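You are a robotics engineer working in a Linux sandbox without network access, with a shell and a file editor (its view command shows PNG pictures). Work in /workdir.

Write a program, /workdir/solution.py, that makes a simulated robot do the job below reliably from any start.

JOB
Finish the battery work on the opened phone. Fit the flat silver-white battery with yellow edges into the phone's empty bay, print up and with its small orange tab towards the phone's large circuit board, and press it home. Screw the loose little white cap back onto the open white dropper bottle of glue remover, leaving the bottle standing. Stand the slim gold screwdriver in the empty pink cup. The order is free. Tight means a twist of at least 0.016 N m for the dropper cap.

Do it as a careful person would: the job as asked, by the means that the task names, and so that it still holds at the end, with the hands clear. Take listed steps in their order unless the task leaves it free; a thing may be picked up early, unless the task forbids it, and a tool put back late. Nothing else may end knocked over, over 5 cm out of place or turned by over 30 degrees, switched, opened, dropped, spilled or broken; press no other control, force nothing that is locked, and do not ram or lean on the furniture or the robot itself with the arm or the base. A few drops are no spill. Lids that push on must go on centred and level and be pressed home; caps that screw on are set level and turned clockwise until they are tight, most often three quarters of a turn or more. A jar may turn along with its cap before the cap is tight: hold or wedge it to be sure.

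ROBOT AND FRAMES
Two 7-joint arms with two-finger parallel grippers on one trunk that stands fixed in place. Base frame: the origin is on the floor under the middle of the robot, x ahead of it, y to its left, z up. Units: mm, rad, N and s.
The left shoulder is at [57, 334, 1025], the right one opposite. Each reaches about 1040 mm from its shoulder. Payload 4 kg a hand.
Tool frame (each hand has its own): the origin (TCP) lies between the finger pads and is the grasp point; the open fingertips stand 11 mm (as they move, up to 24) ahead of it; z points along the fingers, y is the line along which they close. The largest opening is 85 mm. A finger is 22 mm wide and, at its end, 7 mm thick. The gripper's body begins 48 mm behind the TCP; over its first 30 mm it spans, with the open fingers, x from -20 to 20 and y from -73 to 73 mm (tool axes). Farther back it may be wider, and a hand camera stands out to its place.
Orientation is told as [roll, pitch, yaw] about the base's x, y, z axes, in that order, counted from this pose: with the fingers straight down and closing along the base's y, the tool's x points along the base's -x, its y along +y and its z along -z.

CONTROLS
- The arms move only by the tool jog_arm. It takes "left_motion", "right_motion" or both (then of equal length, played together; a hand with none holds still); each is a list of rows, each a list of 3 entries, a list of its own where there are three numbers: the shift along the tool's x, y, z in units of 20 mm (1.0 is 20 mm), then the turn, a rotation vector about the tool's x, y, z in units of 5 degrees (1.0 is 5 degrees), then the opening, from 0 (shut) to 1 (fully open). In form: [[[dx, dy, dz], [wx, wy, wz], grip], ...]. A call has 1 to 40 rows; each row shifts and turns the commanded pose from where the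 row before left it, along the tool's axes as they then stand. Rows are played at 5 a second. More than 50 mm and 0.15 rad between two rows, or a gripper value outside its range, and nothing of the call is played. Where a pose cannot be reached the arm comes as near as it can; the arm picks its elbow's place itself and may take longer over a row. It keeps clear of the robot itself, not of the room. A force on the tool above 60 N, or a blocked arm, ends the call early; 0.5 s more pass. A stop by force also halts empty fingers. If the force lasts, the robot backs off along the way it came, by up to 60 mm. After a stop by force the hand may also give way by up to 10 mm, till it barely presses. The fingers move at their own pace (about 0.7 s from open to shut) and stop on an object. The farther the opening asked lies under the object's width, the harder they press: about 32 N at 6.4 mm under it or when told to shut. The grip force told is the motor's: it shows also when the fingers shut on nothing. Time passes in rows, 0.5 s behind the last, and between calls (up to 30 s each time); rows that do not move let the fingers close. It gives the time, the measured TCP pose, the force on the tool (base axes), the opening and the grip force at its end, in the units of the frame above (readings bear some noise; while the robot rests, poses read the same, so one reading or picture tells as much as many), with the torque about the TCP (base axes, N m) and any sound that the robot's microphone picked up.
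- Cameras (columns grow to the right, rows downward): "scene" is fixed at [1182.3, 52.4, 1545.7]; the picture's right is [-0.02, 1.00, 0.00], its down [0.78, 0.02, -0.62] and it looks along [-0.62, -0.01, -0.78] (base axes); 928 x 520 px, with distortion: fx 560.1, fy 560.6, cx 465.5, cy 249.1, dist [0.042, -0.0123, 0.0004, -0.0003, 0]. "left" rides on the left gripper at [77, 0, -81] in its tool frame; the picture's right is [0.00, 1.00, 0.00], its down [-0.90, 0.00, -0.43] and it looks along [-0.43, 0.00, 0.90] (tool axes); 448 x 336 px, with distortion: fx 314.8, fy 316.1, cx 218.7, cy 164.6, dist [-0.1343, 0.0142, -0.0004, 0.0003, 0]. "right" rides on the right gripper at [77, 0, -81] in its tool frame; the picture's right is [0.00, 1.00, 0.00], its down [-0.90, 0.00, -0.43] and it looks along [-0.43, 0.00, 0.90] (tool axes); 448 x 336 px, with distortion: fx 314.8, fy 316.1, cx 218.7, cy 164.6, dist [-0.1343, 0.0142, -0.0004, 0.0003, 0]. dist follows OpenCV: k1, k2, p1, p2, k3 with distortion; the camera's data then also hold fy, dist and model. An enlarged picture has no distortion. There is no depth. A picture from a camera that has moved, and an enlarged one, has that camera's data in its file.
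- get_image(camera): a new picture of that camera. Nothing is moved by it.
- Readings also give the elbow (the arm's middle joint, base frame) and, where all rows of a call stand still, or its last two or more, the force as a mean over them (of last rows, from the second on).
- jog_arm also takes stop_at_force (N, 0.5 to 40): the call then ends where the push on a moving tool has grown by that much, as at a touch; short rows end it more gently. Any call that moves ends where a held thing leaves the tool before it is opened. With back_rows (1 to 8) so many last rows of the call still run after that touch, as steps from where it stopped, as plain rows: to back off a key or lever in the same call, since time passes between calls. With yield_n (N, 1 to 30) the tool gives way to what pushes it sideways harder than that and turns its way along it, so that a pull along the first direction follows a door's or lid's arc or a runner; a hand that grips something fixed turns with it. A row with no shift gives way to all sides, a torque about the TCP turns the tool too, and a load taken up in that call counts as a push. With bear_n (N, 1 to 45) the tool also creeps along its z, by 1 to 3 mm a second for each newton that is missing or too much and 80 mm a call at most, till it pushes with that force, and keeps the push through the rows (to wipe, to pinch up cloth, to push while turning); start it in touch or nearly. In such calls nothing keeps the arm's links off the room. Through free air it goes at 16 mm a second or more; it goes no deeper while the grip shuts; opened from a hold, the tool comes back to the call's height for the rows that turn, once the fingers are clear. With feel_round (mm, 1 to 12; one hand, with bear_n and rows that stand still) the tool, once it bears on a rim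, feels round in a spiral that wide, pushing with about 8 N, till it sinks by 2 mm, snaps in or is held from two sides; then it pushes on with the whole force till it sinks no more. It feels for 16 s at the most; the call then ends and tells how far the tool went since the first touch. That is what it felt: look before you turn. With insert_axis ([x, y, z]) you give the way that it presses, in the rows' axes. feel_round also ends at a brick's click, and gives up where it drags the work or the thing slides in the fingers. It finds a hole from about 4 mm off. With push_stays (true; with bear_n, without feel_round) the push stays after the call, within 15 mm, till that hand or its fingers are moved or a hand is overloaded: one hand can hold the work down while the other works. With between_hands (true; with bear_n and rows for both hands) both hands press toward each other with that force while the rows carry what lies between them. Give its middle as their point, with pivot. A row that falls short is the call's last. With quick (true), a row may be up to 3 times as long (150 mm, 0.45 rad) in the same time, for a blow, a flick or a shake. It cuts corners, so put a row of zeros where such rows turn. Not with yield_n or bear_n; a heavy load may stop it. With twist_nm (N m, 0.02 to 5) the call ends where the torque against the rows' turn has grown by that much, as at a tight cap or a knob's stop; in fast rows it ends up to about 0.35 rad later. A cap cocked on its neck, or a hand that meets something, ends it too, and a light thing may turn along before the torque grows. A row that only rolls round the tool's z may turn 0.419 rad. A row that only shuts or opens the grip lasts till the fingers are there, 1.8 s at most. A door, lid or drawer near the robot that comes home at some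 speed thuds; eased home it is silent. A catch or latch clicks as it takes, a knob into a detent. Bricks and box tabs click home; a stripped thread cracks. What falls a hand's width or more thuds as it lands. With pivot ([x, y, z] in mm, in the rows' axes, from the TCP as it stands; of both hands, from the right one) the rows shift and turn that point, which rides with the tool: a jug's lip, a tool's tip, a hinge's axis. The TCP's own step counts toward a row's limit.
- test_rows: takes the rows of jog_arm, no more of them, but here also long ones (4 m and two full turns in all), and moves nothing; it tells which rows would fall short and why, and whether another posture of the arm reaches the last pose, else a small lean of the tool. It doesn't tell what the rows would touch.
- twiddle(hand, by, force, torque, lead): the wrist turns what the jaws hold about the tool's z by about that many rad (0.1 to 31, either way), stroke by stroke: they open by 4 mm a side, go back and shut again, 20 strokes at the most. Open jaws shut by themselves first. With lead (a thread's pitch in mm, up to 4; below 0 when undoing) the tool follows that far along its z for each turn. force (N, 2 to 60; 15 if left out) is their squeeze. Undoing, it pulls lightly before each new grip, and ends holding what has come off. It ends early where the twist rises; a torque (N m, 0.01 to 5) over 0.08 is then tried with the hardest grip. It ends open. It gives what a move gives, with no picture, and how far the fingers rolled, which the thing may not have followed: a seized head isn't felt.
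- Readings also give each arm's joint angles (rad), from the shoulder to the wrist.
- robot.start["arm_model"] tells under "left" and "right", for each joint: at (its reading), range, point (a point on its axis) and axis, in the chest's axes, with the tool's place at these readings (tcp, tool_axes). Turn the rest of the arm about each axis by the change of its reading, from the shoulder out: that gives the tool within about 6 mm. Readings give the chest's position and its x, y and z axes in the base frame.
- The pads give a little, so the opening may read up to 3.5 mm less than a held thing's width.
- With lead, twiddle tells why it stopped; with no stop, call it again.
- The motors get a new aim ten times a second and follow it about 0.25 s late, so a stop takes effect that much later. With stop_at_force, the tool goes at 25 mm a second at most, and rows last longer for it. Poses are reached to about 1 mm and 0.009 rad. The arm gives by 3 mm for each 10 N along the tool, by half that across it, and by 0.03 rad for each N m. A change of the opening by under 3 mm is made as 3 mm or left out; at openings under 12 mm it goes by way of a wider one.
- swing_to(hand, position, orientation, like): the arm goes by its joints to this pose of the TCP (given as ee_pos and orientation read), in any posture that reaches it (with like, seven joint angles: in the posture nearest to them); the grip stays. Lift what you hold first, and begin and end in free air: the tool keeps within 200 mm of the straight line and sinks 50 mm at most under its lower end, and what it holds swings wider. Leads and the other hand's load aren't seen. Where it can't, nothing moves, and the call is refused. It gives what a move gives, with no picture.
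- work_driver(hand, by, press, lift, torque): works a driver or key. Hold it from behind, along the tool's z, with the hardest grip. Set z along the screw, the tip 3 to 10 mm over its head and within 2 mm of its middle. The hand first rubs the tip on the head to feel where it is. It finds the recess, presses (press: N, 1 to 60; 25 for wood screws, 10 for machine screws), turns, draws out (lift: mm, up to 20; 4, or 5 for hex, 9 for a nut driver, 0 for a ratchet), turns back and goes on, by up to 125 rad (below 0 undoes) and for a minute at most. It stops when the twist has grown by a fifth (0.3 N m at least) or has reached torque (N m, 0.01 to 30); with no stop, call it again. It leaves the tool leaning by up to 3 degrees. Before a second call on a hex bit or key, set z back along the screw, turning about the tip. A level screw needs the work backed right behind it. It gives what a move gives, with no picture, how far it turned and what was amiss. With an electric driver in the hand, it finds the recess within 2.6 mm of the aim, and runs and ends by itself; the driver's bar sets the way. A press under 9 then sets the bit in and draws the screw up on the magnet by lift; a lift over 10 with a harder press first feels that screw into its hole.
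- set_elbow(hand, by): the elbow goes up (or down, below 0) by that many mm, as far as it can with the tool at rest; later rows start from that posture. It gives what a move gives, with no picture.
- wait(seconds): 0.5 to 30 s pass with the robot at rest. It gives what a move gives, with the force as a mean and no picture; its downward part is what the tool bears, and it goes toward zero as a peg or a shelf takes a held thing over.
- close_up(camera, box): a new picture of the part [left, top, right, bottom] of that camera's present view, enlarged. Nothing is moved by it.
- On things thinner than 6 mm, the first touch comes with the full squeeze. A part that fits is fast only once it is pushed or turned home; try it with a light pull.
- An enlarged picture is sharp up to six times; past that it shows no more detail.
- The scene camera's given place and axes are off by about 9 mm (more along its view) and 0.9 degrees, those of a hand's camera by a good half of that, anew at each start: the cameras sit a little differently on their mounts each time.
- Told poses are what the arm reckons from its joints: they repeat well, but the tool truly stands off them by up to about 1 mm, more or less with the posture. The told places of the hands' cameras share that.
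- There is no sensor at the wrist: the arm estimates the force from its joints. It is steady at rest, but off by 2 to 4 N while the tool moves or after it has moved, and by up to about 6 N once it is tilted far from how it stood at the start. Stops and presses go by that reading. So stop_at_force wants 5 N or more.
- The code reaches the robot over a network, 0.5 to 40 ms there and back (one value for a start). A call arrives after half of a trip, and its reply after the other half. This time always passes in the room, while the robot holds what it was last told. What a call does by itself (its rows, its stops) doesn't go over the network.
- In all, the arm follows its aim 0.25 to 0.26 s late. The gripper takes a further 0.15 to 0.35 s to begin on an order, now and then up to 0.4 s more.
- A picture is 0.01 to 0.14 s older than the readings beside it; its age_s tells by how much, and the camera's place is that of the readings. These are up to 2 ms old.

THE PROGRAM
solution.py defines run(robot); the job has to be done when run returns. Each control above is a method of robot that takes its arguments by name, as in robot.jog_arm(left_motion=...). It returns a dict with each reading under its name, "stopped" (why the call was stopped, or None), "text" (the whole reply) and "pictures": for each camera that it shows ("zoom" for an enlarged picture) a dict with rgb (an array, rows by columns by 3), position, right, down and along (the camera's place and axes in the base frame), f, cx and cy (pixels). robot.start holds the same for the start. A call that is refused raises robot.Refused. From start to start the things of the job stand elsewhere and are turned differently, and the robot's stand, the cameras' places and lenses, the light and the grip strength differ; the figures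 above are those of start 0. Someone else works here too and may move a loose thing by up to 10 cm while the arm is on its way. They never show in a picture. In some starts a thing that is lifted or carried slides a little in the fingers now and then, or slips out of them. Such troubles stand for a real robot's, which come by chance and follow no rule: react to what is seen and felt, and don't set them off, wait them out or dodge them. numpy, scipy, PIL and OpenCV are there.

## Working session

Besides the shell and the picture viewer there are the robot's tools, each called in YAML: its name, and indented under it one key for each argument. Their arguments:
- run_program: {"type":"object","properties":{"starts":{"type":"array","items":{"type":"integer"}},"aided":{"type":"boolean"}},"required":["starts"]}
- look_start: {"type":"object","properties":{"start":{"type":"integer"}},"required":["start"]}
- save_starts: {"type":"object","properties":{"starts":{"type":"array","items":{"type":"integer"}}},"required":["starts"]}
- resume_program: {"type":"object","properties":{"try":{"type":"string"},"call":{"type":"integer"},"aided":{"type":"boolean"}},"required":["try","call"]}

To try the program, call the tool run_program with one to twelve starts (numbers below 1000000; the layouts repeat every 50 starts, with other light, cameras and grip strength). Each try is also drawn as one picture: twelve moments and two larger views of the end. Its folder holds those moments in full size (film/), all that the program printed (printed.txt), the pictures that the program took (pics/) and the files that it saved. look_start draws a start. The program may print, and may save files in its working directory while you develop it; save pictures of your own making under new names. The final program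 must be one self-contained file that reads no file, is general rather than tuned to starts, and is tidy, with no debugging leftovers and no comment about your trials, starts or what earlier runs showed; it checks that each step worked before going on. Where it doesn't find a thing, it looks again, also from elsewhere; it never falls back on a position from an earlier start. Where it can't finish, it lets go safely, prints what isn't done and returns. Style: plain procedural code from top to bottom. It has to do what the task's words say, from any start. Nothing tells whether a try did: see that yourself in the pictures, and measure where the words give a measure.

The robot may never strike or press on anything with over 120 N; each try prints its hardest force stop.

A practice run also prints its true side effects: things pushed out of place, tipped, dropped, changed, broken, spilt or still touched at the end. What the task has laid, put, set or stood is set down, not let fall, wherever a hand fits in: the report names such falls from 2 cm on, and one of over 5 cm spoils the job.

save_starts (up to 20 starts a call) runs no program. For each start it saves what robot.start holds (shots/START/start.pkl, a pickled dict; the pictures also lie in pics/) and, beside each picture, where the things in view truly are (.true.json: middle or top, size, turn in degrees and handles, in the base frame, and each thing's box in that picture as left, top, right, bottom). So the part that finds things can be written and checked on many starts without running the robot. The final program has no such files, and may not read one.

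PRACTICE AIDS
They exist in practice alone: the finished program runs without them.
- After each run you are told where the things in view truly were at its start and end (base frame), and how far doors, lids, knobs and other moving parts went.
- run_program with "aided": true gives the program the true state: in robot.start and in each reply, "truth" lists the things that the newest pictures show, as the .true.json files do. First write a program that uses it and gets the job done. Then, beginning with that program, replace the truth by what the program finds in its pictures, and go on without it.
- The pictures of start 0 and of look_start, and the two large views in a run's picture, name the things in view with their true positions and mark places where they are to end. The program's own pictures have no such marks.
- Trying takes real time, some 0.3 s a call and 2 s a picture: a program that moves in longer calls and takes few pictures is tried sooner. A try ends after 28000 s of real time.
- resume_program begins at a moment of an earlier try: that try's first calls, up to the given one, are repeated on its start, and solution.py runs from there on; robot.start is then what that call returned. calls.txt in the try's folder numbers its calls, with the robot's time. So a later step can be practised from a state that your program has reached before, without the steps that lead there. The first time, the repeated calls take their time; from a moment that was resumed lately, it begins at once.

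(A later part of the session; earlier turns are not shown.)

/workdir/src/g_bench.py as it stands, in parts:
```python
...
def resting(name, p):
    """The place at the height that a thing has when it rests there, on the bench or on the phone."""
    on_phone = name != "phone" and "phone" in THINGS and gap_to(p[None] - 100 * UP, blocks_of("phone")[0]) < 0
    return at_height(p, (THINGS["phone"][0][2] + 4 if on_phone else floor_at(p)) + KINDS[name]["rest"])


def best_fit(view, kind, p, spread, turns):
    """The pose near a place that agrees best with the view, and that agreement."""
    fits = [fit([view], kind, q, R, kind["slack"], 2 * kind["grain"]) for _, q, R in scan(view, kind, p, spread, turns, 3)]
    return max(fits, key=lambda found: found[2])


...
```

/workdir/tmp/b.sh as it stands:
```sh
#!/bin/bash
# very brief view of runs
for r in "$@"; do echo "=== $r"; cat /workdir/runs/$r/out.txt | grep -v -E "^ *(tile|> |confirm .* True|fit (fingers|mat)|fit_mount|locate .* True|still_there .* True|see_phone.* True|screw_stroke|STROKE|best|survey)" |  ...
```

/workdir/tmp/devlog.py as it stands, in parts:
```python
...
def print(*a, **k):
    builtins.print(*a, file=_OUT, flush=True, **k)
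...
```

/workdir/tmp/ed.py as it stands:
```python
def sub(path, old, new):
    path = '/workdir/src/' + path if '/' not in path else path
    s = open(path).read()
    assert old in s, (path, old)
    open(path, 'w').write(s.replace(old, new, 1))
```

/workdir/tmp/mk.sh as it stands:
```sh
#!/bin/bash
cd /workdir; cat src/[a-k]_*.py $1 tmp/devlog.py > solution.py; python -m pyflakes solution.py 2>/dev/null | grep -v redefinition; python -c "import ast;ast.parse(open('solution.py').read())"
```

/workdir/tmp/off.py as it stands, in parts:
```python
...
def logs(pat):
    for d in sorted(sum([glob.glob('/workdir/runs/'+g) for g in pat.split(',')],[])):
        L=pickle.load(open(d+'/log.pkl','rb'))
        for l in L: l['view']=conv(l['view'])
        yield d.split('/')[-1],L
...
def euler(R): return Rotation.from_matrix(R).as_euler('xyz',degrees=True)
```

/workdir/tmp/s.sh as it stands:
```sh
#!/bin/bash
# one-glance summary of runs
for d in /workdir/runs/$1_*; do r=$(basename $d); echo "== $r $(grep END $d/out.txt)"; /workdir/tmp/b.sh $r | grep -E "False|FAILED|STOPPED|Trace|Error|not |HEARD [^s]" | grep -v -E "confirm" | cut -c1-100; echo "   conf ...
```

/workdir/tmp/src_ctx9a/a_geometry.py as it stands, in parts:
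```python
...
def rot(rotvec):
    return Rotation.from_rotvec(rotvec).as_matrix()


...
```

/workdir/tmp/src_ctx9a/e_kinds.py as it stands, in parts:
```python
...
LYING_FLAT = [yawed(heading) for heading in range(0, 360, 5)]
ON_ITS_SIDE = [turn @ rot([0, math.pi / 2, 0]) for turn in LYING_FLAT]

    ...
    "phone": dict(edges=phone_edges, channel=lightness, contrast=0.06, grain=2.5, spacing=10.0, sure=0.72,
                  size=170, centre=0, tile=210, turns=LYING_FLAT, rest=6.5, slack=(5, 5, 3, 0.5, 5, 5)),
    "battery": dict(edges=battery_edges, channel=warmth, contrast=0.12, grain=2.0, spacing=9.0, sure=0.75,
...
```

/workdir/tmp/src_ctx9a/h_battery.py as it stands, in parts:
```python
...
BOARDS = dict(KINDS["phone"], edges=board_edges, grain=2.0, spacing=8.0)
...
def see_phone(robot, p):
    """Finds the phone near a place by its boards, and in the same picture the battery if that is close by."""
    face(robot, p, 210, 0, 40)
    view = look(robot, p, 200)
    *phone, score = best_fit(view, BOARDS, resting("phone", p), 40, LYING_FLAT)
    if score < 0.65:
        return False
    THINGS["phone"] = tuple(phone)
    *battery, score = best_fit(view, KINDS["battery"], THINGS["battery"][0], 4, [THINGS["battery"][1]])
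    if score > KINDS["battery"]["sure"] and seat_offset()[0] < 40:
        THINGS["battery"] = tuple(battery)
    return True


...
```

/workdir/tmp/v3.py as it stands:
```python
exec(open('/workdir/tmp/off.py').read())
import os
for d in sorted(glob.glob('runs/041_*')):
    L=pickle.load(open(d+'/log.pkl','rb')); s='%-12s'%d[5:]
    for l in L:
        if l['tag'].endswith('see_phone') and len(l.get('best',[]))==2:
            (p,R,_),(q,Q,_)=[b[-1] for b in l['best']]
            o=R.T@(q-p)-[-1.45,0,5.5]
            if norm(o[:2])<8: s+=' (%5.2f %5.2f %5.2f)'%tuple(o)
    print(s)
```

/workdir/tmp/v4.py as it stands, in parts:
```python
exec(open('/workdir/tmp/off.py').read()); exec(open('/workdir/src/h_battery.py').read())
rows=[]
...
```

```bash
cd /workdir && python - <<'E'
import sys; sys.path.insert(0,'tmp')
from ed import sub
f='src/e_kinds.py'
sub(f,'''ON_ITS_SIDE = [''','''ON_ITS_CAMERA_BUMP = [turn @ rot([0, math.radians(-3.7), 0]) for turn in LYING_FLAT]
ON_ITS_SIDE = [''')
sub(f,'''tile=210, turns=LYING_FLAT, rest=6.5''','''tile=210, turns=ON_ITS_CAMERA_BUMP, rest=6.5''')
sub('src/h_battery.py','''resting("phone", p), 40, LYING_FLAT)''','''resting("phone", p), 40, ON_ITS_CAMERA_BUMP)''')
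E
cat > tmp/g4.py <<'E'
exec(open('/workdir/tmp/off.py').read()); exec(open('/workdir/src/h_battery.py').read())
for name,L in logs('047_*,041_start3*'):
    out=[]
    for l in L:
        if 'see_phone' not in l['tag'] or not l.get('best'): continue
        n,p,spread,turns,slack,r=l['best'][0]
        t=l['seen']['phone']; c=np.array(t['centre'],float)
        res=[]
        for T in (LYING_FLAT,ON_ITS_CAMERA_BUMP):
            q,R,s=best_fit(l['view'],BOARDS,p,spread,T); res.append('%4.1f %4.1f %4.1f %4.1f %.2f'%(*(q-c-[-12.5,2,-3]),euler(R)[1],s))
        out.append(' | '.join(res))
    print(name, ' // '.join(out[:2]))
E
timeout 570 python tmp/g4.py; for d in runs/047_* runs/041_* runs/040_*; do grep -B4 -E "confirm (bottle|cap|cup|driver|battery) -> False" $d/out.txt | grep -E "best|False" | awk -v d=$(basename $d) '/best/{s=s" "$(NF-1)} /False/{print d,$2,s; s=""}'; done | tr -d ')' | head -40
```

```text
041_start30  0.4 -0.8  0.7 -3.1 0.87 |  0.4 -0.8  0.7 -3.2 0.87 //  0.5 -0.5  0.2 -3.1 0.87 |  0.5 -0.5  0.2 -3.1 0.87
041_start31  0.7  0.1  0.2 -4.1 0.85 |  0.7  0.1  0.2 -4.1 0.85 //  1.5 -0.4 -0.1 -3.9 0.83 |  1.5 -0.4 -0.1 -3.9 0.83
041_start32  0.4 -0.3  0.7 -3.6 0.86 |  0.4 -0.3  0.6 -3.6 0.86 //  1.3 -0.4  0.8 -3.7 0.86 |  1.2 -0.4  0.8 -3.7 0.85
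041_start33  0.2 -1.6 -0.1 -4.0 0.84 |  0.2 -1.6 -0.1 -4.0 0.84 //  0.0 -0.7 -1.0 -3.9 0.83 |  0.0 -0.7 -1.0 -3.9 0.83
041_start34 -0.1  0.3  0.1 -2.9 0.87 | -0.1  0.3  0.1 -2.9 0.87 //  0.1 -0.2 -0.2 -2.8 0.87 |  0.1 -0.2 -0.3 -2.8 0.87
047_start12  0.4  0.1  0.1 -3.4 0.85 |  0.4  0.1  0.1 -3.4 0.85 //  0.9  0.1 -0.3 -3.5 0.87 |  0.9  0.1 -0.3 -3.5 0.87
047_start13  0.2 -0.2 -0.5 -4.1 0.84 |  0.2 -0.2 -0.5 -4.1 0.84 //  0.4 -0.4 -0.3 -4.0 0.83 |  0.4 -0.4 -0.3 -4.0 0.83
047_start29  0.5  0.1  0.2 -3.6 0.86 |  0.5  0.1  0.2 -3.6 0.86 //  0.6 -0.2  0.5 -3.5 0.86 |  0.6 -0.2  0.5 -3.5 0.86
047_start37  0.1 -0.3 -0.8 -4.0 0.84 |  0.1 -0.3 -0.8 -4.1 0.84 //  0.0  0.1 -0.4 -4.1 0.85 |  0.0  0.1 -0.4 -4.1 0.85
047_start38  0.6 -0.5  0.2 -3.1 0.87 |  0.6 -0.5  0.2 -3.1 0.87 //  0.6 -0.8  0.7 -3.2 0.86 |  0.6 -0.8  0.6 -3.2 0.86
047_start39  0.7 -1.2  0.0 -4.0 0.84 |  0.7 -1.2 -0.0 -4.0 0.84 //  0.6 -1.6  0.5 -4.1 0.84 |  0.6 -1.6  0.5 -4.1 0.84
047_start29 bottle  0.25 0.21
047_start37 -> 
047_start37 bottle  0.04 0.03
047_start37 bottle  0.29 0.18
047_start38 -> 
047_start38 bottle  0.05 0.04
047_start38 bottle  0.25 0.19
041_start27 -> 
041_start27 bottle  0.05 0.03
041_start27 cap  0.00 0.02
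041_start29 bottle  0.24 0.19
041_start32 bottle  0.27 0.18
041_start34 bottle  0.31 0.20
040_start17 -> 
040_start17 bottle  0.02 0.04
040_start17 bottle  0.22 0.19
040_start19 bottle  0.23 0.15
040_start22 battery  0.87 0.53 0.93
040_start22 battery  0.71 0.56
040_start23 bottle  0.24 0.21
040_start25 bottle  0.26 0.19
```

```bash
cd /workdir && grep -B12 -A8 -E "confirm battery -> False" runs/040_start22/out.txt | cut -c1-150 | head -50; grep -B3 -A1 "took 18" runs/047_*/out.txt | cut -c1-170; sed -i 's/041_\*/047_*/' tmp/v3.py; python tmp/v3.py
```

```text
    pick_battery  -> ([-8.46 -0.   13.48] E[180. -39.   0.]) t 145.9
    > lay_battery  t 145.9 call 102
      STOPPED: stopped in row 4 (left hand): the held thing left the tool; the commanded pose is now the measured o 147.2
      MOVE FAILED left ([873.4   28.   804.06] E[170.1 -39.    1.1]) at ([873.6  28.1 803.9] E[170.1 -39.    1.1]) [ 0.44  1.18  0.16  0.86 -0.09  0.4
    lay_battery  -> False t 147.2
    > set_down  t 147.2 call 103
    set_down  -> None t 147.2
  carry_battery  -> None t 147.2
  > locate battery t 151.1 call 105
      best battery ([876.78  23.61 770.63] E[  5.9   7.  177.5] 0.87) #31
      best battery ([880.31   3.76 762.3 ] E[ -16.5   14.4 -173. ] 0.53) #32
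      best battery ([875.15  25.   773.75] E[-9.  -3.1 -4.8] 0.93) #33
    confirm battery -> False t 157.9
    tile battery ([875.44  25.89 773.99] E[-7.4 -2.8 -3.6] 0.77) #34
      best battery ([874.97  25.79 774.86] E[-0.7 -1.6 -2.7] 0.71) #35
      best battery ([875.74  20.75 775.98] E[  -5.5    1.4 -175.3] 0.56) #36
    confirm battery -> False t 163.6
    tile battery ([954.24  18.68 778.7 ] E[-14.   -0.3  -6.5] 0.49) #37
    tile battery ([893.59  60.03 765.16] E[ 0.5 -7.8 -5.5] 0.17) #38
    tile battery ([ 861.97 -136.38  777.17] E[5.9 7.5 2.3] 0.14) #39
    tile battery ([952.51 127.08 768.75] E[ 6.4  9.1 90.5] 0.34) #40
    tile battery ([1017.21  -61.63  776.78] E[ -3.3  -0.2 106.6] 0.20) #41
    tile battery ([866.7  257.64 764.77] E[ -0.1  -5.2 110.4] 0.24) #42
    tile battery ([ 864.75 -176.82  767.82] E[  -7.6   -2.1 -169.6] 0.30) #43
    tile battery ([993.43 277.59 764.28] E[  0.7  -8.5 100.8] 0.20) #44
runs/047_start29/out.txt-  seat_offset  -> (122.38 8.77) t 129.4
runs/047_start29/out.txt-  > carry_battery  t 129.4 call 95
runs/047_start29/out.txt-    > pick_battery  t 129.4 call 95
runs/047_start29/out.txt:      approach True [ 0.64  1.09  0.39  1.08  0.11  0.31 -0.67] took 18.6
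runs/047_start29/out.txt-        best battery ([859.98  34.31 766.93] E[-0.   0.3 -0.2] 0.97) #38
047_start12  (-0.81 -0.42 -0.02) (-0.58 -0.60 -0.93)
047_start13  (-0.81 -0.78  0.58) (-0.53 -0.56 -0.14)
047_start29  (-0.86 -1.00  0.67) (-0.61 -0.68 -0.74)
047_start37  (-0.61 -0.26  0.87) (-0.50 -0.55 -0.23)
047_start38  (-0.82 -0.18  0.41) (-0.72 -0.43 -0.12)
047_start39  (-0.91 -0.56  0.68) (-0.60 -0.58 -0.05)
```

```bash
cd /workdir && tmp/mk.sh && cp -r src tmp/src_ctx9b
```

```text
(no output)
```

run_program:
  starts: [1,2,4,6,9,16,26,35]
  aided: true

```text
start 1: the program ran to its end; ended at 509 s after 335 calls; force stops 0; side effects: none; picture: runs/050_start1/film.png
truly, at the start (base frame, mm): opened phone middle [851.0, -37.0, 772.0], turned -99.0 degrees; glue remover bottle middle [864.0, 225.0, 779.0], turned 62.0 degrees; precision screwdriver middle [775.0, -153.0, 767.0], turned 0.0 degrees; cup top [825.0, -160.0, 767.0], turned -90.0 degrees; temperature down key middle [793.0, -273.0, 868.0], slid to -0.0 (shut 0.0, open 2.0); temperature up key middle [783.0, -295.0, 868.0], slid to -0.0 (shut 0.0, open 2.0); air flow dial middle [783.0, -282.0, 834.0], turned to 120.0 degrees (shut 0.0, open 240.0); hot air handpiece middle [780.0, -389.0, 854.0], turned -108.0 degrees; pen cup middle [825.0, -160.0, 793.0], turned -90.0 degrees; charging port board middle [782.0, -26.0, 768.0], turned -99.0 degrees; glue wad middle [831.0, -194.0, 763.0], turned -91.0 degrees; near clamp screw middle [786.0, 293.0, 772.0], turned to -0.0 degrees (shut -3240.0, open 3240.0); hot air station middle [838.0, -351.0, 843.0], turned -114.0 degrees; volume key middle [858.0, -100.0, 764.0], turned -90.0 degrees; dropper cap middle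 [790.0, 200.0, 770.0], turned -90.0 degrees; earthing lead middle [744.0, -350.0, 701.0]
truly, at the end (base frame, mm): opened phone middle [848.0, -37.0, 772.0], turned -99.0 degrees; glue remover bottle middle [864.0, 226.0, 779.0], turned -120.0 degrees; precision screwdriver middle [835.0, -158.0, 813.0], turned 130.0 degrees; cup top [825.0, -160.0, 767.0], turned -90.0 degrees; warm preset key middle [770.0, -324.0, 868.0], slid to -0.0 (shut 0.0, open 2.0); hot air handpiece middle [780.0, -389.0, 854.0], turned -108.0 degrees; near clamp screw middle [786.0, 293.0, 772.0], turned to -0.0 degrees (shut -3240.0, open 3240.0); temperature up key middle [783.0, -295.0, 868.0], slid to -0.0 (shut 0.0, open 2.0); station power switch middle [768.0, -323.0, 829.0], turned to 12.0 degrees (shut -12.0, open 12.0); tape scrap middle [819.0, 177.0, 760.0], turned -90.0 degrees; dropper cap middle [864.0, 226.0, 809.0], turned 117.0 degrees; near holder jaw middle [834.0, 299.0, 776.0], slid to 0.0 (shut -18.0, open 18.0); air flow dial middle [783.0, -282.0, 834.0], turned to 120.0 degrees (shut 0.0, open 240.0); charging port board middle [779.0, -26.0, 768.0], turned -99.0 degrees; hot air station middle [838.0, -351.0, 843.0], turned -114.0 degrees; board holder middle [868.0, 315.0, 770.0], turned -83.0 degrees
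truly, parts that move: temperature down key slides from 0 (shut) to 2 (open) mm: -0 at the start, -0 to -0 on the way, -0 at the end; temperature up key slides from 0 (shut) to 2 (open) mm: -0 at the start, -0 to -0 on the way, -0 at the end; air flow dial turns from 0 (shut) to 240 (open) degrees: 120 at the start, 120 to 120 on the way, 120 at the end; near clamp screw turns from -3240 (shut) to 3240 (open) degrees: -0 at the start, -0 to -0 on the way, -0 at the end; near holder jaw slides from -18 (shut) to 18 (open) mm: 0 at the start, 0 to 0 on the way, 0 at the end; station power switch turns from -12 (shut) to 12 (open) degrees: 12 at the start, 12 to 12 on the way, 12 at the end; far holder jaw slides from -18 (shut) to 18 (open) mm: 0 at the start, 0 to 0 on the way, 0 at the end; far clamp screw turns from -3240 (shut) to 3240 (open) degrees: 0 at the start, 0 to 0 on the way, 0 at the end

start 2: the program ran to its end; ended at 456 s after 287 calls; force stops 0; side effects: none; picture: runs/050_start2/film.png
truly, at the start (base frame, mm): opened phone middle [901.0, -87.0, 772.0], turned -99.0 degrees; glue remover bottle middle [944.0, 150.0, 779.0], turned -49.0 degrees; precision screwdriver middle [825.0, -203.0, 767.0], turned 0.0 degrees; cup top [907.0, -193.0, 767.0], turned -115.0 degrees; near clamp screw middle [836.0, 243.0, 772.0], turned to -0.0 degrees (shut -3240.0, open 3240.0); dropper cap middle [840.0, 150.0, 770.0], turned -90.0 degrees
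truly, at the end (base frame, mm): opened phone middle [900.0, -85.0, 772.0], turned -98.0 degrees; glue remover bottle middle [942.0, 153.0, 779.0], turned 162.0 degrees; precision screwdriver middle [917.0, -191.0, 812.0], turned 157.0 degrees; cup top [907.0, -193.0, 767.0], turned -115.0 degrees; warm preset key middle [820.0, -374.0, 868.0], slid to -0.0 (shut 0.0, open 2.0); near clamp screw middle [836.0, 243.0, 772.0], turned to -0.0 degrees (shut -3240.0, open 3240.0); hot air handpiece middle [830.0, -439.0, 854.0], turned -108.0 degrees; temperature up key middle [833.0, -345.0, 868.0], slid to -0.0 (shut 0.0, open 2.0); station power switch middle [818.0, -373.0, 829.0], turned to 12.0 degrees (shut -12.0, open 12.0); temperature down key middle [843.0, -323.0, 868.0], slid to -0.0 (shut 0.0, open 2.0); air flow dial middle [833.0, -332.0, 834.0], turned to 120.0 degrees (shut 0.0, open 240.0); near holder jaw middle [884.0, 249.0, 776.0], slid to 0.0 (shut -18.0, open 18.0); tape scrap middle [869.0, 127.0, 760.0], turned -90.0 degrees; ribbon cable middle [825.0, 390.0, 761.0], turned 0.0 degrees; dropper cap middle [942.0, 153.0, 809.0], turned 148.0 degrees; board holder middle [918.0, 265.0, 770.0], turned -83.0 degrees
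truly, parts that move: near clamp screw turns from -3240 (shut) to 3240 (open) degrees: -0 at the start, -0 to -0 on the way, -0 at the end; warm preset key slides from 0 (shut) to 2 (open) mm: -0 at the start, -0 to -0 on the way, -0 at the end; station power switch turns from -12 (shut) to 12 (open) degrees: 12 at the start, 12 to 12 on the way, 12 at the end; air flow dial turns from 0 (shut) to 240 (open) degrees: 120 at the start, 120 to 120 on the way, 120 at the end; near holder jaw slides from -18 (shut) to 18 (open) mm: 0 at the start, 0 to 0 on the way, 0 at the end; temperature down key slides from 0 (shut) to 2 (open) mm: -0 at the start, -0 to -0 on the way, -0 at the end; far holder jaw slides from -18 (shut) to 18 (open) mm: 0 at the start, 0 to 0 on the way, 0 at the end; temperature up key slides from 0 (shut) to 2 (open) mm: -0 at the start, -0 to -0 on the way, -0 at the end

start 4: the program ran to its end; ended at 452 s after 279 calls; force stops 0; side effects: none; picture: runs/050_start4/film.png
truly, at the start (base frame, mm): opened phone middle [851.0, -37.0, 772.0], turned -99.0 degrees; glue remover bottle middle [848.0, 195.0, 779.0], turned 31.0 degrees; precision screwdriver middle [775.0, -153.0, 767.0], turned 0.0 degrees; cup top [825.0, -160.0, 767.0], turned -90.0 degrees; warm preset key middle [770.0, -324.0, 868.0], slid to -0.0 (shut 0.0, open 2.0); temperature up key middle [783.0, -294.0, 868.0], slid to -0.0 (shut 0.0, open 2.0); air flow dial middle [784.0, -282.0, 834.0], turned to 120.0 degrees (shut 0.0, open 240.0); station power switch middle [768.0, -323.0, 829.0], turned to 12.0 degrees (shut -12.0, open 12.0); hot air handpiece middle [780.0, -388.0, 854.0], turned -108.0 degrees; pen cup middle [825.0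, -160.0, 793.0], turned -90.0 degrees; charging port board middle [782.0, -26.0, 768.0], turned -99.0 degrees; glue wad middle [831.0, -193.0, 763.0], turned -91.0 degrees; hot air station middle [838.0, -351.0, 843.0], turned -114.0 degrees; earthing lead middle [744.0, -350.0, 701.0]; rubber scrap middle [856.0, -196.0, 761.0], turned -90.0 degrees; volume key middle [858.0, -100.0, 764.0], turned -90.0 degrees
truly, at the end (base frame, mm): opened phone middle [849.0, -37.0, 772.0], turned -99.0 degrees; glue remover bottle middle [848.0, 195.0, 779.0], turned -119.0 degrees; precision screwdriver middle [835.0, -158.0, 813.0], turned 108.0 degrees; cup top [825.0, -160.0, 767.0], turned -90.0 degrees; warm preset key middle [770.0, -324.0, 868.0], slid to -0.0 (shut 0.0, open 2.0); hot air handpiece middle [780.0, -388.0, 854.0], turned -108.0 degrees; near clamp screw middle [786.0, 293.0, 772.0], turned to -0.0 degrees (shut -3240.0, open 3240.0); temperature up key middle [783.0, -294.0, 868.0], slid to -0.0 (shut 0.0, open 2.0); dropper cap middle [848.0, 195.0, 809.0], turned 146.0 degrees; station power switch middle [768.0, -323.0, 829.0], turned to 12.0 degrees (shut -12.0, open 12.0); tape scrap middle [819.0, 177.0, 760.0], turned -90.0 degrees; near holder jaw middle [834.0, 300.0, 776.0], slid to 0.0 (shut -18.0, open 18.0); air flow dial middle [784.0, -282.0, 834.0], turned to 120.0 degrees (shut 0.0, open 240.0); charging port board middle [781.0, -26.0, 768.0], turned -99.0 degrees; hot air station middle [838.0, -351.0, 843.0], turned -114.0 degrees; board holder middle [867.0, 315.0, 770.0], turned -83.0 degrees
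truly, parts that move: warm preset key slides from 0 (shut) to 2 (open) mm: -0 at the start, -0 to -0 on the way, -0 at the end; temperature up key slides from 0 (shut) to 2 (open) mm: -0 at the start, -0 to -0 on the way, -0 at the end; air flow dial turns from 0 (shut) to 240 (open) degrees: 120 at the start, 120 to 120 on the way, 120 at the end; station power switch turns from -12 (shut) to 12 (open) degrees: 12 at the start, 12 to 12 on the way, 12 at the end; near clamp screw turns from -3240 (shut) to 3240 (open) degrees: -0 at the start, -0 to -0 on the way, -0 at the end; near holder jaw slides from -18 (shut) to 18 (open) mm: 0 at the start, 0 to 0 on the way, 0 at the end; temperature down key slides from 0 (shut) to 2 (open) mm: -0 at the start, -0 to -0 on the way, -0 at the end; far holder jaw slides from -18 (shut) to 18 (open) mm: 0 at the start, 0 to 0 on the way, 0 at the end

start 6: the program ran to its end; ended at 436 s after 268 calls; force stops 0; side effects: none; picture: runs/050_start6/film.png
truly, at the start (base frame, mm): opened phone middle [801.0, -37.0, 772.0], turned -99.0 degrees; glue remover bottle middle [791.0, 182.0, 779.0], turned 77.0 degrees; precision screwdriver middle [725.0, -153.0, 767.0], turned 0.0 degrees; cup top [775.0, -160.0, 767.0], turned -90.0 degrees; warm preset key middle [720.0, -324.0, 868.0], slid to -0.0 (shut 0.0, open 2.0); temperature up key middle [733.0, -295.0, 868.0], slid to -0.0 (shut 0.0, open 2.0); temperature down key middle [743.0, -273.0, 868.0], slid to -0.0 (shut 0.0, open 2.0); hot air handpiece middle [730.0, -389.0, 854.0], turned -108.0 degrees; station power switch middle [718.0, -323.0, 829.0], turned to 12.0 degrees (shut -12.0, open 12.0); air flow dial middle [733.0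, -282.0, 834.0], turned to 120.0 degrees (shut 0.0, open 240.0); hot air station middle [788.0, -351.0, 843.0], turned -114.0 degrees; pen cup middle [775.0, -160.0, 793.0], turned -90.0 degrees; earthing lead middle [694.0, -350.0, 701.0]; glue wad middle [781.0, -194.0, 763.0], turned -91.0 degrees; charging port board middle [732.0, -26.0, 768.0], turned -99.0 degrees; steel bracket middle [828.0, -258.0, 760.0], turned -90.0 degrees
truly, at the end (base frame, mm): opened phone middle [800.0, -51.0, 772.0], turned -103.0 degrees; glue remover bottle middle [792.0, 182.0, 779.0], turned -83.0 degrees; precision screwdriver middle [785.0, -158.0, 813.0], turned 137.0 degrees; cup top [775.0, -160.0, 767.0], turned -90.0 degrees; warm preset key middle [720.0, -324.0, 868.0], slid to -0.0 (shut 0.0, open 2.0); hot air handpiece middle [730.0, -389.0, 854.0], turned -108.0 degrees; dropper cap middle [792.0, 182.0, 809.0], turned 135.0 degrees; temperature up key middle [733.0, -295.0, 868.0], slid to -0.0 (shut 0.0, open 2.0); near clamp screw middle [736.0, 293.0, 772.0], turned to -0.0 degrees (shut -3240.0, open 3240.0); station power switch middle [718.0, -323.0, 829.0], turned to 12.0 degrees (shut -12.0, open 12.0); tape scrap middle [769.0, 177.0, 760.0], turned -90.0 degrees; near holder jaw middle [784.0, 299.0, 776.0], slid to 0.0 (shut -18.0, open 18.0); air flow dial middle [733.0, -282.0, 834.0], turned to 120.0 degrees (shut 0.0, open 240.0); hot air station middle [788.0, -351.0, 843.0], turned -114.0 degrees; board holder middle [818.0, 315.0, 770.0], turned -83.0 degrees; foam scrap middle [847.0, 148.0, 761.0], turned -90.0 degrees
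truly, parts that move: warm preset key slides from 0 (shut) to 2 (open) mm: -0 at the start, -0 to -0 on the way, -0 at the end; temperature up key slides from 0 (shut) to 2 (open) mm: -0 at the start, -0 to -0 on the way, -0 at the end; temperature down key slides from 0 (shut) to 2 (open) mm: -0 at the start, -0 to -0 on the way, -0 at the end; station power switch turns from -12 (shut) to 12 (open) degrees: 12 at the start, 12 to 12 on the way, 12 at the end; air flow dial turns from 0 (shut) to 240 (open) degrees: 120 at the start, 120 to 120 on the way, 120 at the end; near clamp screw turns from -3240 (shut) to 3240 (open) degrees: -0 at the start, -0 to -0 on the way, -0 at the end; near holder jaw slides from -18 (shut) to 18 (open) mm: 0 at the start, 0 to 0 on the way, 0 at the end; far holder jaw slides from -18 (shut) to 18 (open) mm: 0 at the start, 0 to 0 on the way, 0 at the end

start 9: the program ran to its end; ended at 571 s after 366 calls; force stops 0; side effects: none; picture: runs/050_start9/film.png
truly, at the start (base frame, mm): opened phone middle [851.0, -37.0, 772.0], turned -99.0 degrees; glue remover bottle middle [838.0, 231.0, 779.0], turned 102.0 degrees; precision screwdriver middle [775.0, -153.0, 767.0], turned 0.0 degrees; cup top [825.0, -160.0, 767.0], turned -90.0 degrees; warm preset key middle [770.0, -324.0, 868.0], slid to -0.0 (shut 0.0, open 2.0); temperature up key middle [783.0, -295.0, 868.0], slid to -0.0 (shut 0.0, open 2.0); temperature down key middle [793.0, -273.0, 868.0], slid to -0.0 (shut 0.0, open 2.0); near clamp screw middle [786.0, 293.0, 772.0], turned to -0.0 degrees (shut -3240.0, open 3240.0); dropper cap middle [790.0, 200.0, 770.0], turned -90.0 degrees; hot air handpiece middle [780.0, -389.0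, 854.0], turned -108.0 degrees; station power switch middle [768.0, -323.0, 829.0], turned to 12.0 degrees (shut -12.0, open 12.0); air flow dial middle [783.0, -282.0, 834.0], turned to 120.0 degrees (shut 0.0, open 240.0); tape scrap middle [819.0, 177.0, 760.0], turned -90.0 degrees; near holder jaw middle [834.0, 299.0, 776.0], slid to 0.0 (shut -18.0, open 18.0); ribbon cable middle [775.0, 440.0, 761.0], turned 0.0 degrees; phone battery middle [817.0, 85.0, 765.0], turned -90.0 degrees
truly, at the end (base frame, mm): opened phone middle [848.0, -36.0, 772.0], turned -98.0 degrees; glue remover bottle middle [862.0, 178.0, 779.0], turned -42.0 degrees; precision screwdriver middle [835.0, -157.0, 813.0], turned 132.0 degrees; cup top [825.0, -160.0, 767.0], turned -90.0 degrees; warm preset key middle [770.0, -324.0, 868.0], slid to -0.0 (shut 0.0, open 2.0); hot air handpiece middle [780.0, -389.0, 854.0], turned -108.0 degrees; near clamp screw middle [786.0, 293.0, 772.0], turned to -0.0 degrees (shut -3240.0, open 3240.0); temperature up key middle [783.0, -295.0, 868.0], slid to -0.0 (shut 0.0, open 2.0); station power switch middle [768.0, -323.0, 829.0], turned to 12.0 degrees (shut -12.0, open 12.0); tape scrap middle [819.0, 177.0, 760.0], turned -90.0 degrees; dropper cap middle [862.0, 178.0, 809.0], turned 145.0 degrees; temperature down key middle [793.0, -273.0, 868.0], slid to -0.0 (shut 0.0, open 2.0); near holder jaw middle [834.0, 299.0, 776.0], slid to 0.0 (shut -18.0, open 18.0); air flow dial middle [783.0, -282.0, 834.0], turned to 120.0 degrees (shut 0.0, open 240.0); charging port board middle [780.0, -26.0, 768.0], turned -98.0 degrees; hot air station middle [838.0, -351.0, 843.0], turned -114.0 degrees
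truly, parts that move: warm preset key slides from 0 (shut) to 2 (open) mm: -0 at the start, -0 to -0 on the way, -0 at the end; temperature up key slides from 0 (shut) to 2 (open) mm: -0 at the start, -0 to -0 on the way, -0 at the end; temperature down key slides from 0 (shut) to 2 (open) mm: -0 at the start, -0 to -0 on the way, -0 at the end; near clamp screw turns from -3240 (shut) to 3240 (open) degrees: -0 at the start, -0 to -0 on the way, -0 at the end; station power switch turns from -12 (shut) to 12 (open) degrees: 12 at the start, 12 to 12 on the way, 12 at the end; air flow dial turns from 0 (shut) to 240 (open) degrees: 120 at the start, 120 to 120 on the way, 120 at the end; near holder jaw slides from -18 (shut) to 18 (open) mm: 0 at the start, 0 to 0 on the way, 0 at the end; far holder jaw slides from -18 (shut) to 18 (open) mm: 0 at the start, 0 to 0 on the way, 0 at the end

start 16: the program ran to its end; ended at 473 s after 292 calls; force stops 0; side effects: none; picture: runs/050_start16/film.png
truly, at the start (base frame, mm): opened phone middle [801.0, -87.0, 772.0], turned -99.0 degrees; glue remover bottle middle [722.0, 185.0, 779.0], turned 3.0 degrees; precision screwdriver middle [725.0, -203.0, 767.0], turned 0.0 degrees; cup top [811.0, -202.0, 767.0], turned -14.0 degrees; dropper cap middle [740.0, 150.0, 770.0], turned -90.0 degrees; near clamp screw middle [736.0, 243.0, 772.0], turned to -0.0 degrees (shut -3240.0, open 3240.0); phone battery middle [767.0, 35.0, 765.0], turned -90.0 degrees; near holder jaw middle [784.0, 250.0, 776.0], slid to 0.0 (shut -18.0, open 18.0); charging port board middle [732.0, -76.0, 768.0], turned -99.0 degrees; ribbon cable middle [725.0, 390.0, 761.0], turned 0.0 degrees; board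 holder middle [817.0, 265.0, 770.0], turned -83.0 degrees; foam scrap middle [847.0, 98.0, 761.0], turned -90.0 degrees; temperature down key middle [743.0, -323.0, 868.0], slid to -0.0 (shut 0.0, open 2.0); temperature up key middle [733.0, -344.0, 868.0], slid to -0.0 (shut 0.0, open 2.0); far holder jaw middle [853.0, 258.0, 776.0], slid to 0.0 (shut -18.0, open 18.0); board cover middle [770.0, 390.0, 761.0], turned -90.0 degrees
truly, at the end (base frame, mm): opened phone middle [800.0, -85.0, 772.0], turned -98.0 degrees; glue remover bottle middle [721.0, 186.0, 779.0], turned -141.0 degrees; precision screwdriver middle [822.0, -201.0, 813.0], turned 107.0 degrees; cup top [811.0, -202.0, 767.0], turned -14.0 degrees; dropper cap middle [721.0, 186.0, 809.0], turned 109.0 degrees; warm preset key middle [720.0, -374.0, 868.0], slid to -0.0 (shut 0.0, open 2.0); temperature up key middle [733.0, -344.0, 868.0], slid to -0.0 (shut 0.0, open 2.0); hot air handpiece middle [730.0, -438.0, 854.0], turned -108.0 degrees; near clamp screw middle [736.0, 243.0, 772.0], turned to -0.0 degrees (shut -3240.0, open 3240.0); temperature down key middle [743.0, -323.0, 868.0], slid to -0.0 (shut 0.0, open 2.0); station power switch middle [718.0, -373.0, 829.0], turned to 12.0 degrees (shut -12.0, open 12.0); air flow dial middle [734.0, -332.0, 834.0], turned to 120.0 degrees (shut 0.0, open 240.0); near holder jaw middle [784.0, 250.0, 776.0], slid to 0.0 (shut -18.0, open 18.0); board holder middle [817.0, 265.0, 770.0], turned -83.0 degrees; hot air station middle [788.0, -401.0, 843.0], turned -114.0 degrees; ribbon cable middle [725.0, 390.0, 761.0], turned 0.0 degrees
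truly, parts that move: near clamp screw turns from -3240 (shut) to 3240 (open) degrees: -0 at the start, -0 to -0 on the way, -0 at the end; near holder jaw slides from -18 (shut) to 18 (open) mm: 0 at the start, 0 to 0 on the way, 0 at the end; temperature down key slides from 0 (shut) to 2 (open) mm: -0 at the start, -0 to -0 on the way, -0 at the end; temperature up key slides from 0 (shut) to 2 (open) mm: -0 at the start, -0 to -0 on the way, -0 at the end; far holder jaw slides from -18 (shut) to 18 (open) mm: 0 at the start, 0 to 0 on the way, 0 at the end; air flow dial turns from 0 (shut) to 240 (open) degrees: 120 at the start, 120 to 120 on the way, 120 at the end; station power switch turns from -12 (shut) to 12 (open) degrees: 12 at the start, 12 to 12 on the way, 12 at the end; far clamp screw turns from -3240 (shut) to 3240 (open) degrees: 0 at the start, 0 to 0 on the way, 0 at the end

start 26: the program ran to its end; ended at 465 s after 297 calls; force stops 0; side effects: none; picture: runs/050_start26/film.png
truly, at the start (base frame, mm): opened phone middle [801.0, -37.0, 772.0], turned -99.0 degrees; glue remover bottle middle [843.0, 215.0, 779.0], turned 84.0 degrees; precision screwdriver middle [725.0, -153.0, 767.0], turned 0.0 degrees; cup top [775.0, -160.0, 767.0], turned -90.0 degrees; warm preset key middle [720.0, -324.0, 868.0], slid to -0.0 (shut 0.0, open 2.0); temperature up key middle [733.0, -295.0, 868.0], slid to -0.0 (shut 0.0, open 2.0); temperature down key middle [743.0, -273.0, 868.0], slid to -0.0 (shut 0.0, open 2.0); air flow dial middle [733.0, -282.0, 834.0], turned to 120.0 degrees (shut 0.0, open 240.0); station power switch middle [718.0, -323.0, 829.0], turned to 12.0 degrees (shut -12.0, open 12.0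); hot air handpiece middle [730.0, -389.0, 854.0], turned -108.0 degrees; near clamp screw middle [736.0, 293.0, 772.0], turned to -0.0 degrees (shut -3240.0, open 3240.0); dropper cap middle [740.0, 200.0, 770.0], turned -90.0 degrees; hot air station middle [788.0, -351.0, 843.0], turned -114.0 degrees; pen cup middle [775.0, -160.0, 793.0], turned -90.0 degrees; near holder jaw middle [784.0, 299.0, 776.0], slid to 0.0 (shut -18.0, open 18.0); ribbon cable middle [725.0, 440.0, 761.0], turned 0.0 degrees
truly, at the end (base frame, mm): opened phone middle [801.0, -37.0, 772.0], turned -99.0 degrees; glue remover bottle middle [844.0, 218.0, 779.0], turned -98.0 degrees; precision screwdriver middle [785.0, -158.0, 813.0], turned 124.0 degrees; cup top [775.0, -160.0, 767.0], turned -90.0 degrees; warm preset key middle [720.0, -324.0, 868.0], slid to -0.0 (shut 0.0, open 2.0); hot air handpiece middle [730.0, -389.0, 854.0], turned -108.0 degrees; temperature up key middle [733.0, -295.0, 868.0], slid to -0.0 (shut 0.0, open 2.0); near clamp screw middle [736.0, 293.0, 772.0], turned to -0.0 degrees (shut -3240.0, open 3240.0); station power switch middle [718.0, -323.0, 829.0], turned to 12.0 degrees (shut -12.0, open 12.0); tape scrap middle [769.0, 177.0, 760.0], turned -90.0 degrees; near holder jaw middle [784.0, 299.0, 776.0], slid to 0.0 (shut -18.0, open 18.0); air flow dial middle [733.0, -282.0, 834.0], turned to 120.0 degrees (shut 0.0, open 240.0); dropper cap middle [844.0, 218.0, 809.0], turned 116.0 degrees; hot air station middle [788.0, -351.0, 843.0], turned -114.0 degrees; board holder middle [818.0, 315.0, 770.0], turned -83.0 degrees; foam scrap middle [847.0, 148.0, 761.0], turned -90.0 degrees
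truly, parts that move: warm preset key slides from 0 (shut) to 2 (open) mm: -0 at the start, -0 to -0 on the way, -0 at the end; temperature up key slides from 0 (shut) to 2 (open) mm: -0 at the start, -0 to -0 on the way, -0 at the end; temperature down key slides from 0 (shut) to 2 (open) mm: -0 at the start, -0 to -0 on the way, -0 at the end; air flow dial turns from 0 (shut) to 240 (open) degrees: 120 at the start, 120 to 120 on the way, 120 at the end; station power switch turns from -12 (shut) to 12 (open) degrees: 12 at the start, 12 to 12 on the way, 12 at the end; near clamp screw turns from -3240 (shut) to 3240 (open) degrees: -0 at the start, -0 to -0 on the way, -0 at the end; near holder jaw slides from -18 (shut) to 18 (open) mm: 0 at the start, 0 to 0 on the way, 0 at the end; far holder jaw slides from -18 (shut) to 18 (open) mm: 0 at the start, 0 to 0 on the way, 0 at the end

start 35: the program ran to its end; ended at 450 s after 282 calls; force stops 0; side effects: none; picture: runs/050_start35/film.png
truly, at the start (base frame, mm): opened phone middle [851.0, -87.0, 772.0], turned -99.0 degrees; glue remover bottle middle [762.0, 204.0, 779.0], turned 120.0 degrees; precision screwdriver middle [775.0, -203.0, 767.0], turned 0.0 degrees; cup top [852.0, -207.0, 767.0], turned 10.0 degrees; warm preset key middle [770.0, -374.0, 868.0], slid to -0.0 (shut 0.0, open 2.0); temperature up key middle [783.0, -345.0, 868.0], slid to -0.0 (shut 0.0, open 2.0); temperature down key middle [793.0, -323.0, 868.0], slid to -0.0 (shut 0.0, open 2.0); air flow dial middle [783.0, -332.0, 834.0], turned to 120.0 degrees (shut 0.0, open 240.0); near clamp screw middle [786.0, 243.0, 772.0], turned to -0.0 degrees (shut -3240.0, open 3240.0); dropper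 cap middle [790.0, 150.0, 770.0], turned -90.0 degrees; station power switch middle [768.0, -373.0, 829.0], turned to 12.0 degrees (shut -12.0, open 12.0); hot air handpiece middle [780.0, -439.0, 854.0], turned -108.0 degrees; near holder jaw middle [834.0, 249.0, 776.0], slid to 0.0 (shut -18.0, open 18.0); phone battery middle [817.0, 35.0, 765.0], turned -90.0 degrees; ribbon cable middle [775.0, 390.0, 761.0], turned 0.0 degrees; charging port board middle [782.0, -76.0, 768.0], turned -99.0 degrees
truly, at the end (base frame, mm): opened phone middle [850.0, -86.0, 772.0], turned -98.0 degrees; glue remover bottle middle [761.0, 206.0, 779.0], turned -5.0 degrees; precision screwdriver middle [863.0, -206.0, 813.0], turned 107.0 degrees; cup top [852.0, -207.0, 767.0], turned 11.0 degrees; dropper cap middle [761.0, 206.0, 809.0], turned 143.0 degrees; warm preset key middle [770.0, -374.0, 868.0], slid to -0.0 (shut 0.0, open 2.0); near clamp screw middle [786.0, 243.0, 772.0], turned to -0.0 degrees (shut -3240.0, open 3240.0); hot air handpiece middle [780.0, -439.0, 854.0], turned -108.0 degrees; temperature up key middle [783.0, -345.0, 868.0], slid to -0.0 (shut 0.0, open 2.0); temperature down key middle [793.0, -323.0, 868.0], slid to -0.0 (shut 0.0, open 2.0); station power switch middle [768.0, -373.0, 829.0], turned to 12.0 degrees (shut -12.0, open 12.0); air flow dial middle [783.0, -332.0, 834.0], turned to 120.0 degrees (shut 0.0, open 240.0); near holder jaw middle [834.0, 249.0, 776.0], slid to 0.0 (shut -18.0, open 18.0); tape scrap middle [819.0, 127.0, 760.0], turned -90.0 degrees; ribbon cable middle [775.0, 390.0, 761.0], turned 0.0 degrees; board holder middle [868.0, 265.0, 770.0], turned -83.0 degrees
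truly, parts that move: warm preset key slides from 0 (shut) to 2 (open) mm: -0 at the start, -0 to -0 on the way, -0 at the end; temperature up key slides from 0 (shut) to 2 (open) mm: -0 at the start, -0 to -0 on the way, -0 at the end; temperature down key slides from 0 (shut) to 2 (open) mm: -0 at the start, -0 to -0 on the way, -0 at the end; air flow dial turns from 0 (shut) to 240 (open) degrees: 120 at the start, 120 to 120 on the way, 120 at the end; near clamp screw turns from -3240 (shut) to 3240 (open) degrees: -0 at the start, -0 to -0 on the way, -0 at the end; station power switch turns from -12 (shut) to 12 (open) degrees: 12 at the start, 12 to 12 on the way, 12 at the end; near holder jaw slides from -18 (shut) to 18 (open) mm: 0 at the start, 0 to 0 on the way, 0 at the end; far holder jaw slides from -18 (shut) to 18 (open) mm: 0 at the start, 0 to 0 on the way, 0 at the end
```

```bash
cd /workdir && tmp/s.sh 050; for d in runs/050_*; do tail -7 $d/out.txt | grep -E "driver|cap|bottle" | tr -s ' \n' ' '; echo; done
```

```text
== 050_start1 END 509.3 calls 335 pics 86 real 856
   confirms failed:  4 bottle 1 battery  heights: 38.40 38.47  snap: 1  phone [848.0, -37.0, 772.0] -99.0 4 battery [841.0, -36.0, 773.0] -99.0 4 
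== 050_start16 END 473.3 calls 292 pics 64 real 791
   confirms failed:  heights: 38.36 38.32  snap: 1  phone [800.0, -85.0, 772.0] -98.0 4 battery [793.0, -85.0, 773.0] -98.0 4 
== 050_start2 END 456.0 calls 287 pics 70 real 768
   confirms failed:  1 bottle  heights: 38.40 38.20  snap: 1  phone [900.0, -85.0, 772.0] -98.0 4 battery [893.0, -84.0, 773.0] -97.0 4 
== 050_start26 END 465.4 calls 297 pics 69 real 757
   confirms failed:  1 bottle  heights: 38.40 38.44  snap: 1  phone [801.0, -37.0, 772.0] -99.0 4 battery [794.0, -36.0, 773.0] -100.0 4 
== 050_start35 END 449.8 calls 282 pics 64 real 734
   confirms failed:  heights: 38.46 38.42  snap: 1  phone [850.0, -86.0, 772.0] -98.0 4 battery [843.0, -85.0, 773.0] -98.0 4 
== 050_start4 END 451.6 calls 279 pics 64 real 785
   confirms failed:  heights: 38.46 38.47  snap: 1  phone [849.0, -37.0, 772.0] -99.0 4 battery [842.0, -36.0, 773.0] -99.0 4 
== 050_start6 END 436.2 calls 268 pics 64 real 733
 STOPPED: stopped in row 3 (left hand): the held thing left the tool; the commanded pose is now the 
 MOVE FAILED left ([784.42 -32.92 800.05] E[-179.8 -40.2 -9.5]) at ([783.7 -33.6 800.7] E[-179.9 -40
 settle left -> False t 97.7
 lay_battery -> False t 97.7
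 set_down -> False t 97.7
   confirms failed:  heights: 38.46 38.55  snap: 1  phone [800.0, -51.0, 772.0] -103.0 4 battery [794.0, -49.0, 773.0] -102.0 4 
== 050_start9 END 571.4 calls 366 pics 80 real 957
 still_there bottle -> False t 200.4
 set_cap_on -> False t 200.4
 carry_cap -> False t 208.1
   confirms failed:  3 bottle  heights: 38.58 38.38  snap: 1  phone [848.0, -36.0, 772.0] -98.0 4 battery [841.0, -35.0, 773.0] -98.0 4 
 bottle [864.0, 226.0, 779.0] -120.0 0 driver [835.0, -158.0, 813.0] 130.0 31 cap [864.0, 226.0, 809.0] 117.0 0 
 bottle [721.0, 186.0, 779.0] -141.0 0 driver [822.0, -201.0, 813.0] 107.0 32 cap [721.0, 186.0, 809.0] 109.0 0 
 bottle [942.0, 153.0, 779.0] 162.0 0 driver [917.0, -191.0, 812.0] 157.0 32 cap [942.0, 153.0, 809.0] 148.0 0 
 bottle [844.0, 218.0, 779.0] -98.0 0 driver [785.0, -158.0, 813.0] 124.0 32 cap [844.0, 218.0, 809.0] 116.0 0 
 bottle [761.0, 206.0, 779.0] -5.0 0 driver [863.0, -206.0, 813.0] 107.0 31 cap [761.0, 206.0, 809.0] 143.0 0 
 bottle [848.0, 195.0, 779.0] -119.0 0 driver [835.0, -158.0, 813.0] 108.0 32 cap [848.0, 195.0, 809.0] 146.0 0 
 bottle [792.0, 182.0, 779.0] -83.0 0 driver [785.0, -158.0, 813.0] 137.0 32 cap [792.0, 182.0, 809.0] 135.0 0 
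 bottle [862.0, 178.0, 779.0] -42.0 0 driver [835.0, -157.0, 813.0] 132.0 32 cap [862.0, 178.0, 809.0] 145.0 0 
```

```bash
cd /workdir && sed -n '/> locate bottle/,/^locate bottle/p' runs/050_start1/out.txt | head -34 | sed -E 's/E\[[^]]*\]//; s/ +/ /g' | cut -c1-100; grep -B6 -A8 "confirm battery -> False" runs/050_start1/out.txt | sed -E 's/ +/ /g' | cut -c1-120; echo; sed -n '/> lay_battery/,/^fit_battery/p' runs/050_start6/out.txt | grep -v -E "best|confirm|locate" | sed -E 's/ +/ /g' | cut -c1-150
```

```text
> locate bottle t 53.5 call 37
 tile bottle ([852.98 276.23 759.03] 0.34) #15
 best bottle ([859.52 278.89 759.03] 0.29) #16
 best bottle ([856.77 284.68 759.03] 0.18) #17
 confirm bottle -> False t 59.8
 tile bottle ([775.42 107.29 762.03] 0.30) #18
 tile bottle ([788.26 1.31 762.03] 0.30) #19
 tile bottle ([877.47 278.51 759.03] 0.32) #20
 tile bottle ([835.82 128.4 762.03] 0.21) #21
 tile bottle ([801.3 -48.6 762.03] 0.39) #22
 best bottle ([799.14 -47.14 772.53] 0.27) #23
 best bottle ([800.7 -36.5 772.53] 0.15) #24
 confirm bottle -> False t 75.5
 tile bottle ([870.11 -14.92 762.03] 0.25) #25
 tile bottle ([869.95 -20.54 772.54] 0.39) #26
 best bottle ([863.37 -16.36 772.53] 0.30) #27
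 best bottle ([860.74 -9.44 772.53] 0.17) #28
 confirm bottle -> False t 83.2
 tile bottle ([ 807.81 -159.76 762.03] 0.25) #29
 tile bottle ([ 953.38 -201.44 762.03] 0.36) #30
 best bottle ([ 955.02 -203.3 759.03] 0.25) #31
 best bottle ([ 953.17 -203.68 759.03] 0.24) #32
 confirm bottle -> False t 92.0
 tile bottle ([856.9 227.42 759.03] 0.38) #33
 best bottle ([864.35 224.52 759.03] 0.47) #34
 best bottle ([864.07 224.8 759.04] 0.54) #35
 confirm bottle -> True t 100.3
locate bottle -> True t 100.3
 > locate bottle t 201.3 call 151
 best bottle ([864.42 224.68 759.03] 0.51) #57
 best bottle ([864.13 224.72 759.04] 0.56) #58
 confirm bottle -> True t 206.2
 locate bottle -> True t 206.2
 > locate cap t 206.2 call 155
 lay_battery -> True t 149.3
 carry_battery -> None t 149.3
 > locate battery t 153.2 call 118
 best battery ([832.06 -34.88 785.89] E[ 1.1 4.2 -9.8] 0.90) #46
 best battery ([836.09 -36.04 773.98] E[ 0.5 -3.5 -10.1] 0.91) #47
 best battery ([837.12 -34.71 775.06] E[ -1. 3.6 170.1] 0.88) #48
 confirm battery -> False t 160.4
 tile battery ([836.82 -34.8 775.77] E[ -0.7 -4.6 -10.2] 0.78) #49
 best battery ([836.57 -35.35 773.95] E[ -0.4 -3.9 -10.2] 0.94) #50
 best battery ([833.74 -34.6 780.75] E[ 1.3 0.8 -9.8] 0.87) #51
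 confirm battery -> True t 166.4
 locate battery -> True t 166.4
 best board ([838.72 -35.06 768.9 ] E[-0.1 -3. -9.4] 0.86) #52
 best battery ([836.13 -35.48 774.25] E[ 3.1 -4.2 -10.2] 0.92) #52
 seat_offset -> (0.43 0.78) t 168.4

 > lay_battery t 91.9 call 68
 TRUTH battery [768.0, 84.0, 785.0] -90.0 0 t 91.9
 TRUTH battery [793.0, -37.0, 785.0] -99.0 5 t 93.4
 fit board 1 ([788.88 -33.87 767.88] E[ 0.1 -3.9 -9.4] 0.77) #27
 TRUTH phone [800.0, -50.0, 772.0] -103.0 4 t 96.6
 TRUTH battery [793.0, -49.0, 774.0] -101.0 4 t 96.6
 STOPPED: stopped in row 3 (left hand): the held thing left the tool; the commanded pose is now the measured o 97.7
 MOVE FAILED left ([784.42 -32.92 800.05] E[-179.8 -40.2 -9.5]) at ([783.7 -33.6 800.7] E[-179.9 -40.3 -9.4]) [ 0.72 1.09 0.35 1.15 0.02 0.29 -0.51]
 settle left -> False t 97.7
 lay_battery -> False t 97.7
 > set_down t 97.7 call 72
 set_down -> False t 97.7
 carry_battery -> None t 97.7
 seat_offset -> (0.94 1.32) t 107.6
 see_phone -> True t 107.6
 seat_offset -> (0.61 1.14) t 107.6
 > press_battery t 107.6 call 80
 approach True [ 0.72 0.98 0.24 1.19 0.38 0.39 -0.74] took 1.9
 still_there battery -> True t 109.5
 feel -0.8 True went [ 0.2 0. -6.2] heel [786.6 -46.2 775. ] F [-3.3, -0.8, 1.6]
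 HEARD snap 120.0
 press_battery -> None t 120.0
 seat_offset -> (2.94 1.50) t 130.2
 see_phone -> True t 130.2
 seat_offset -> (0.55 1.16) t 130.2
fit_battery -> True t 130.2
```

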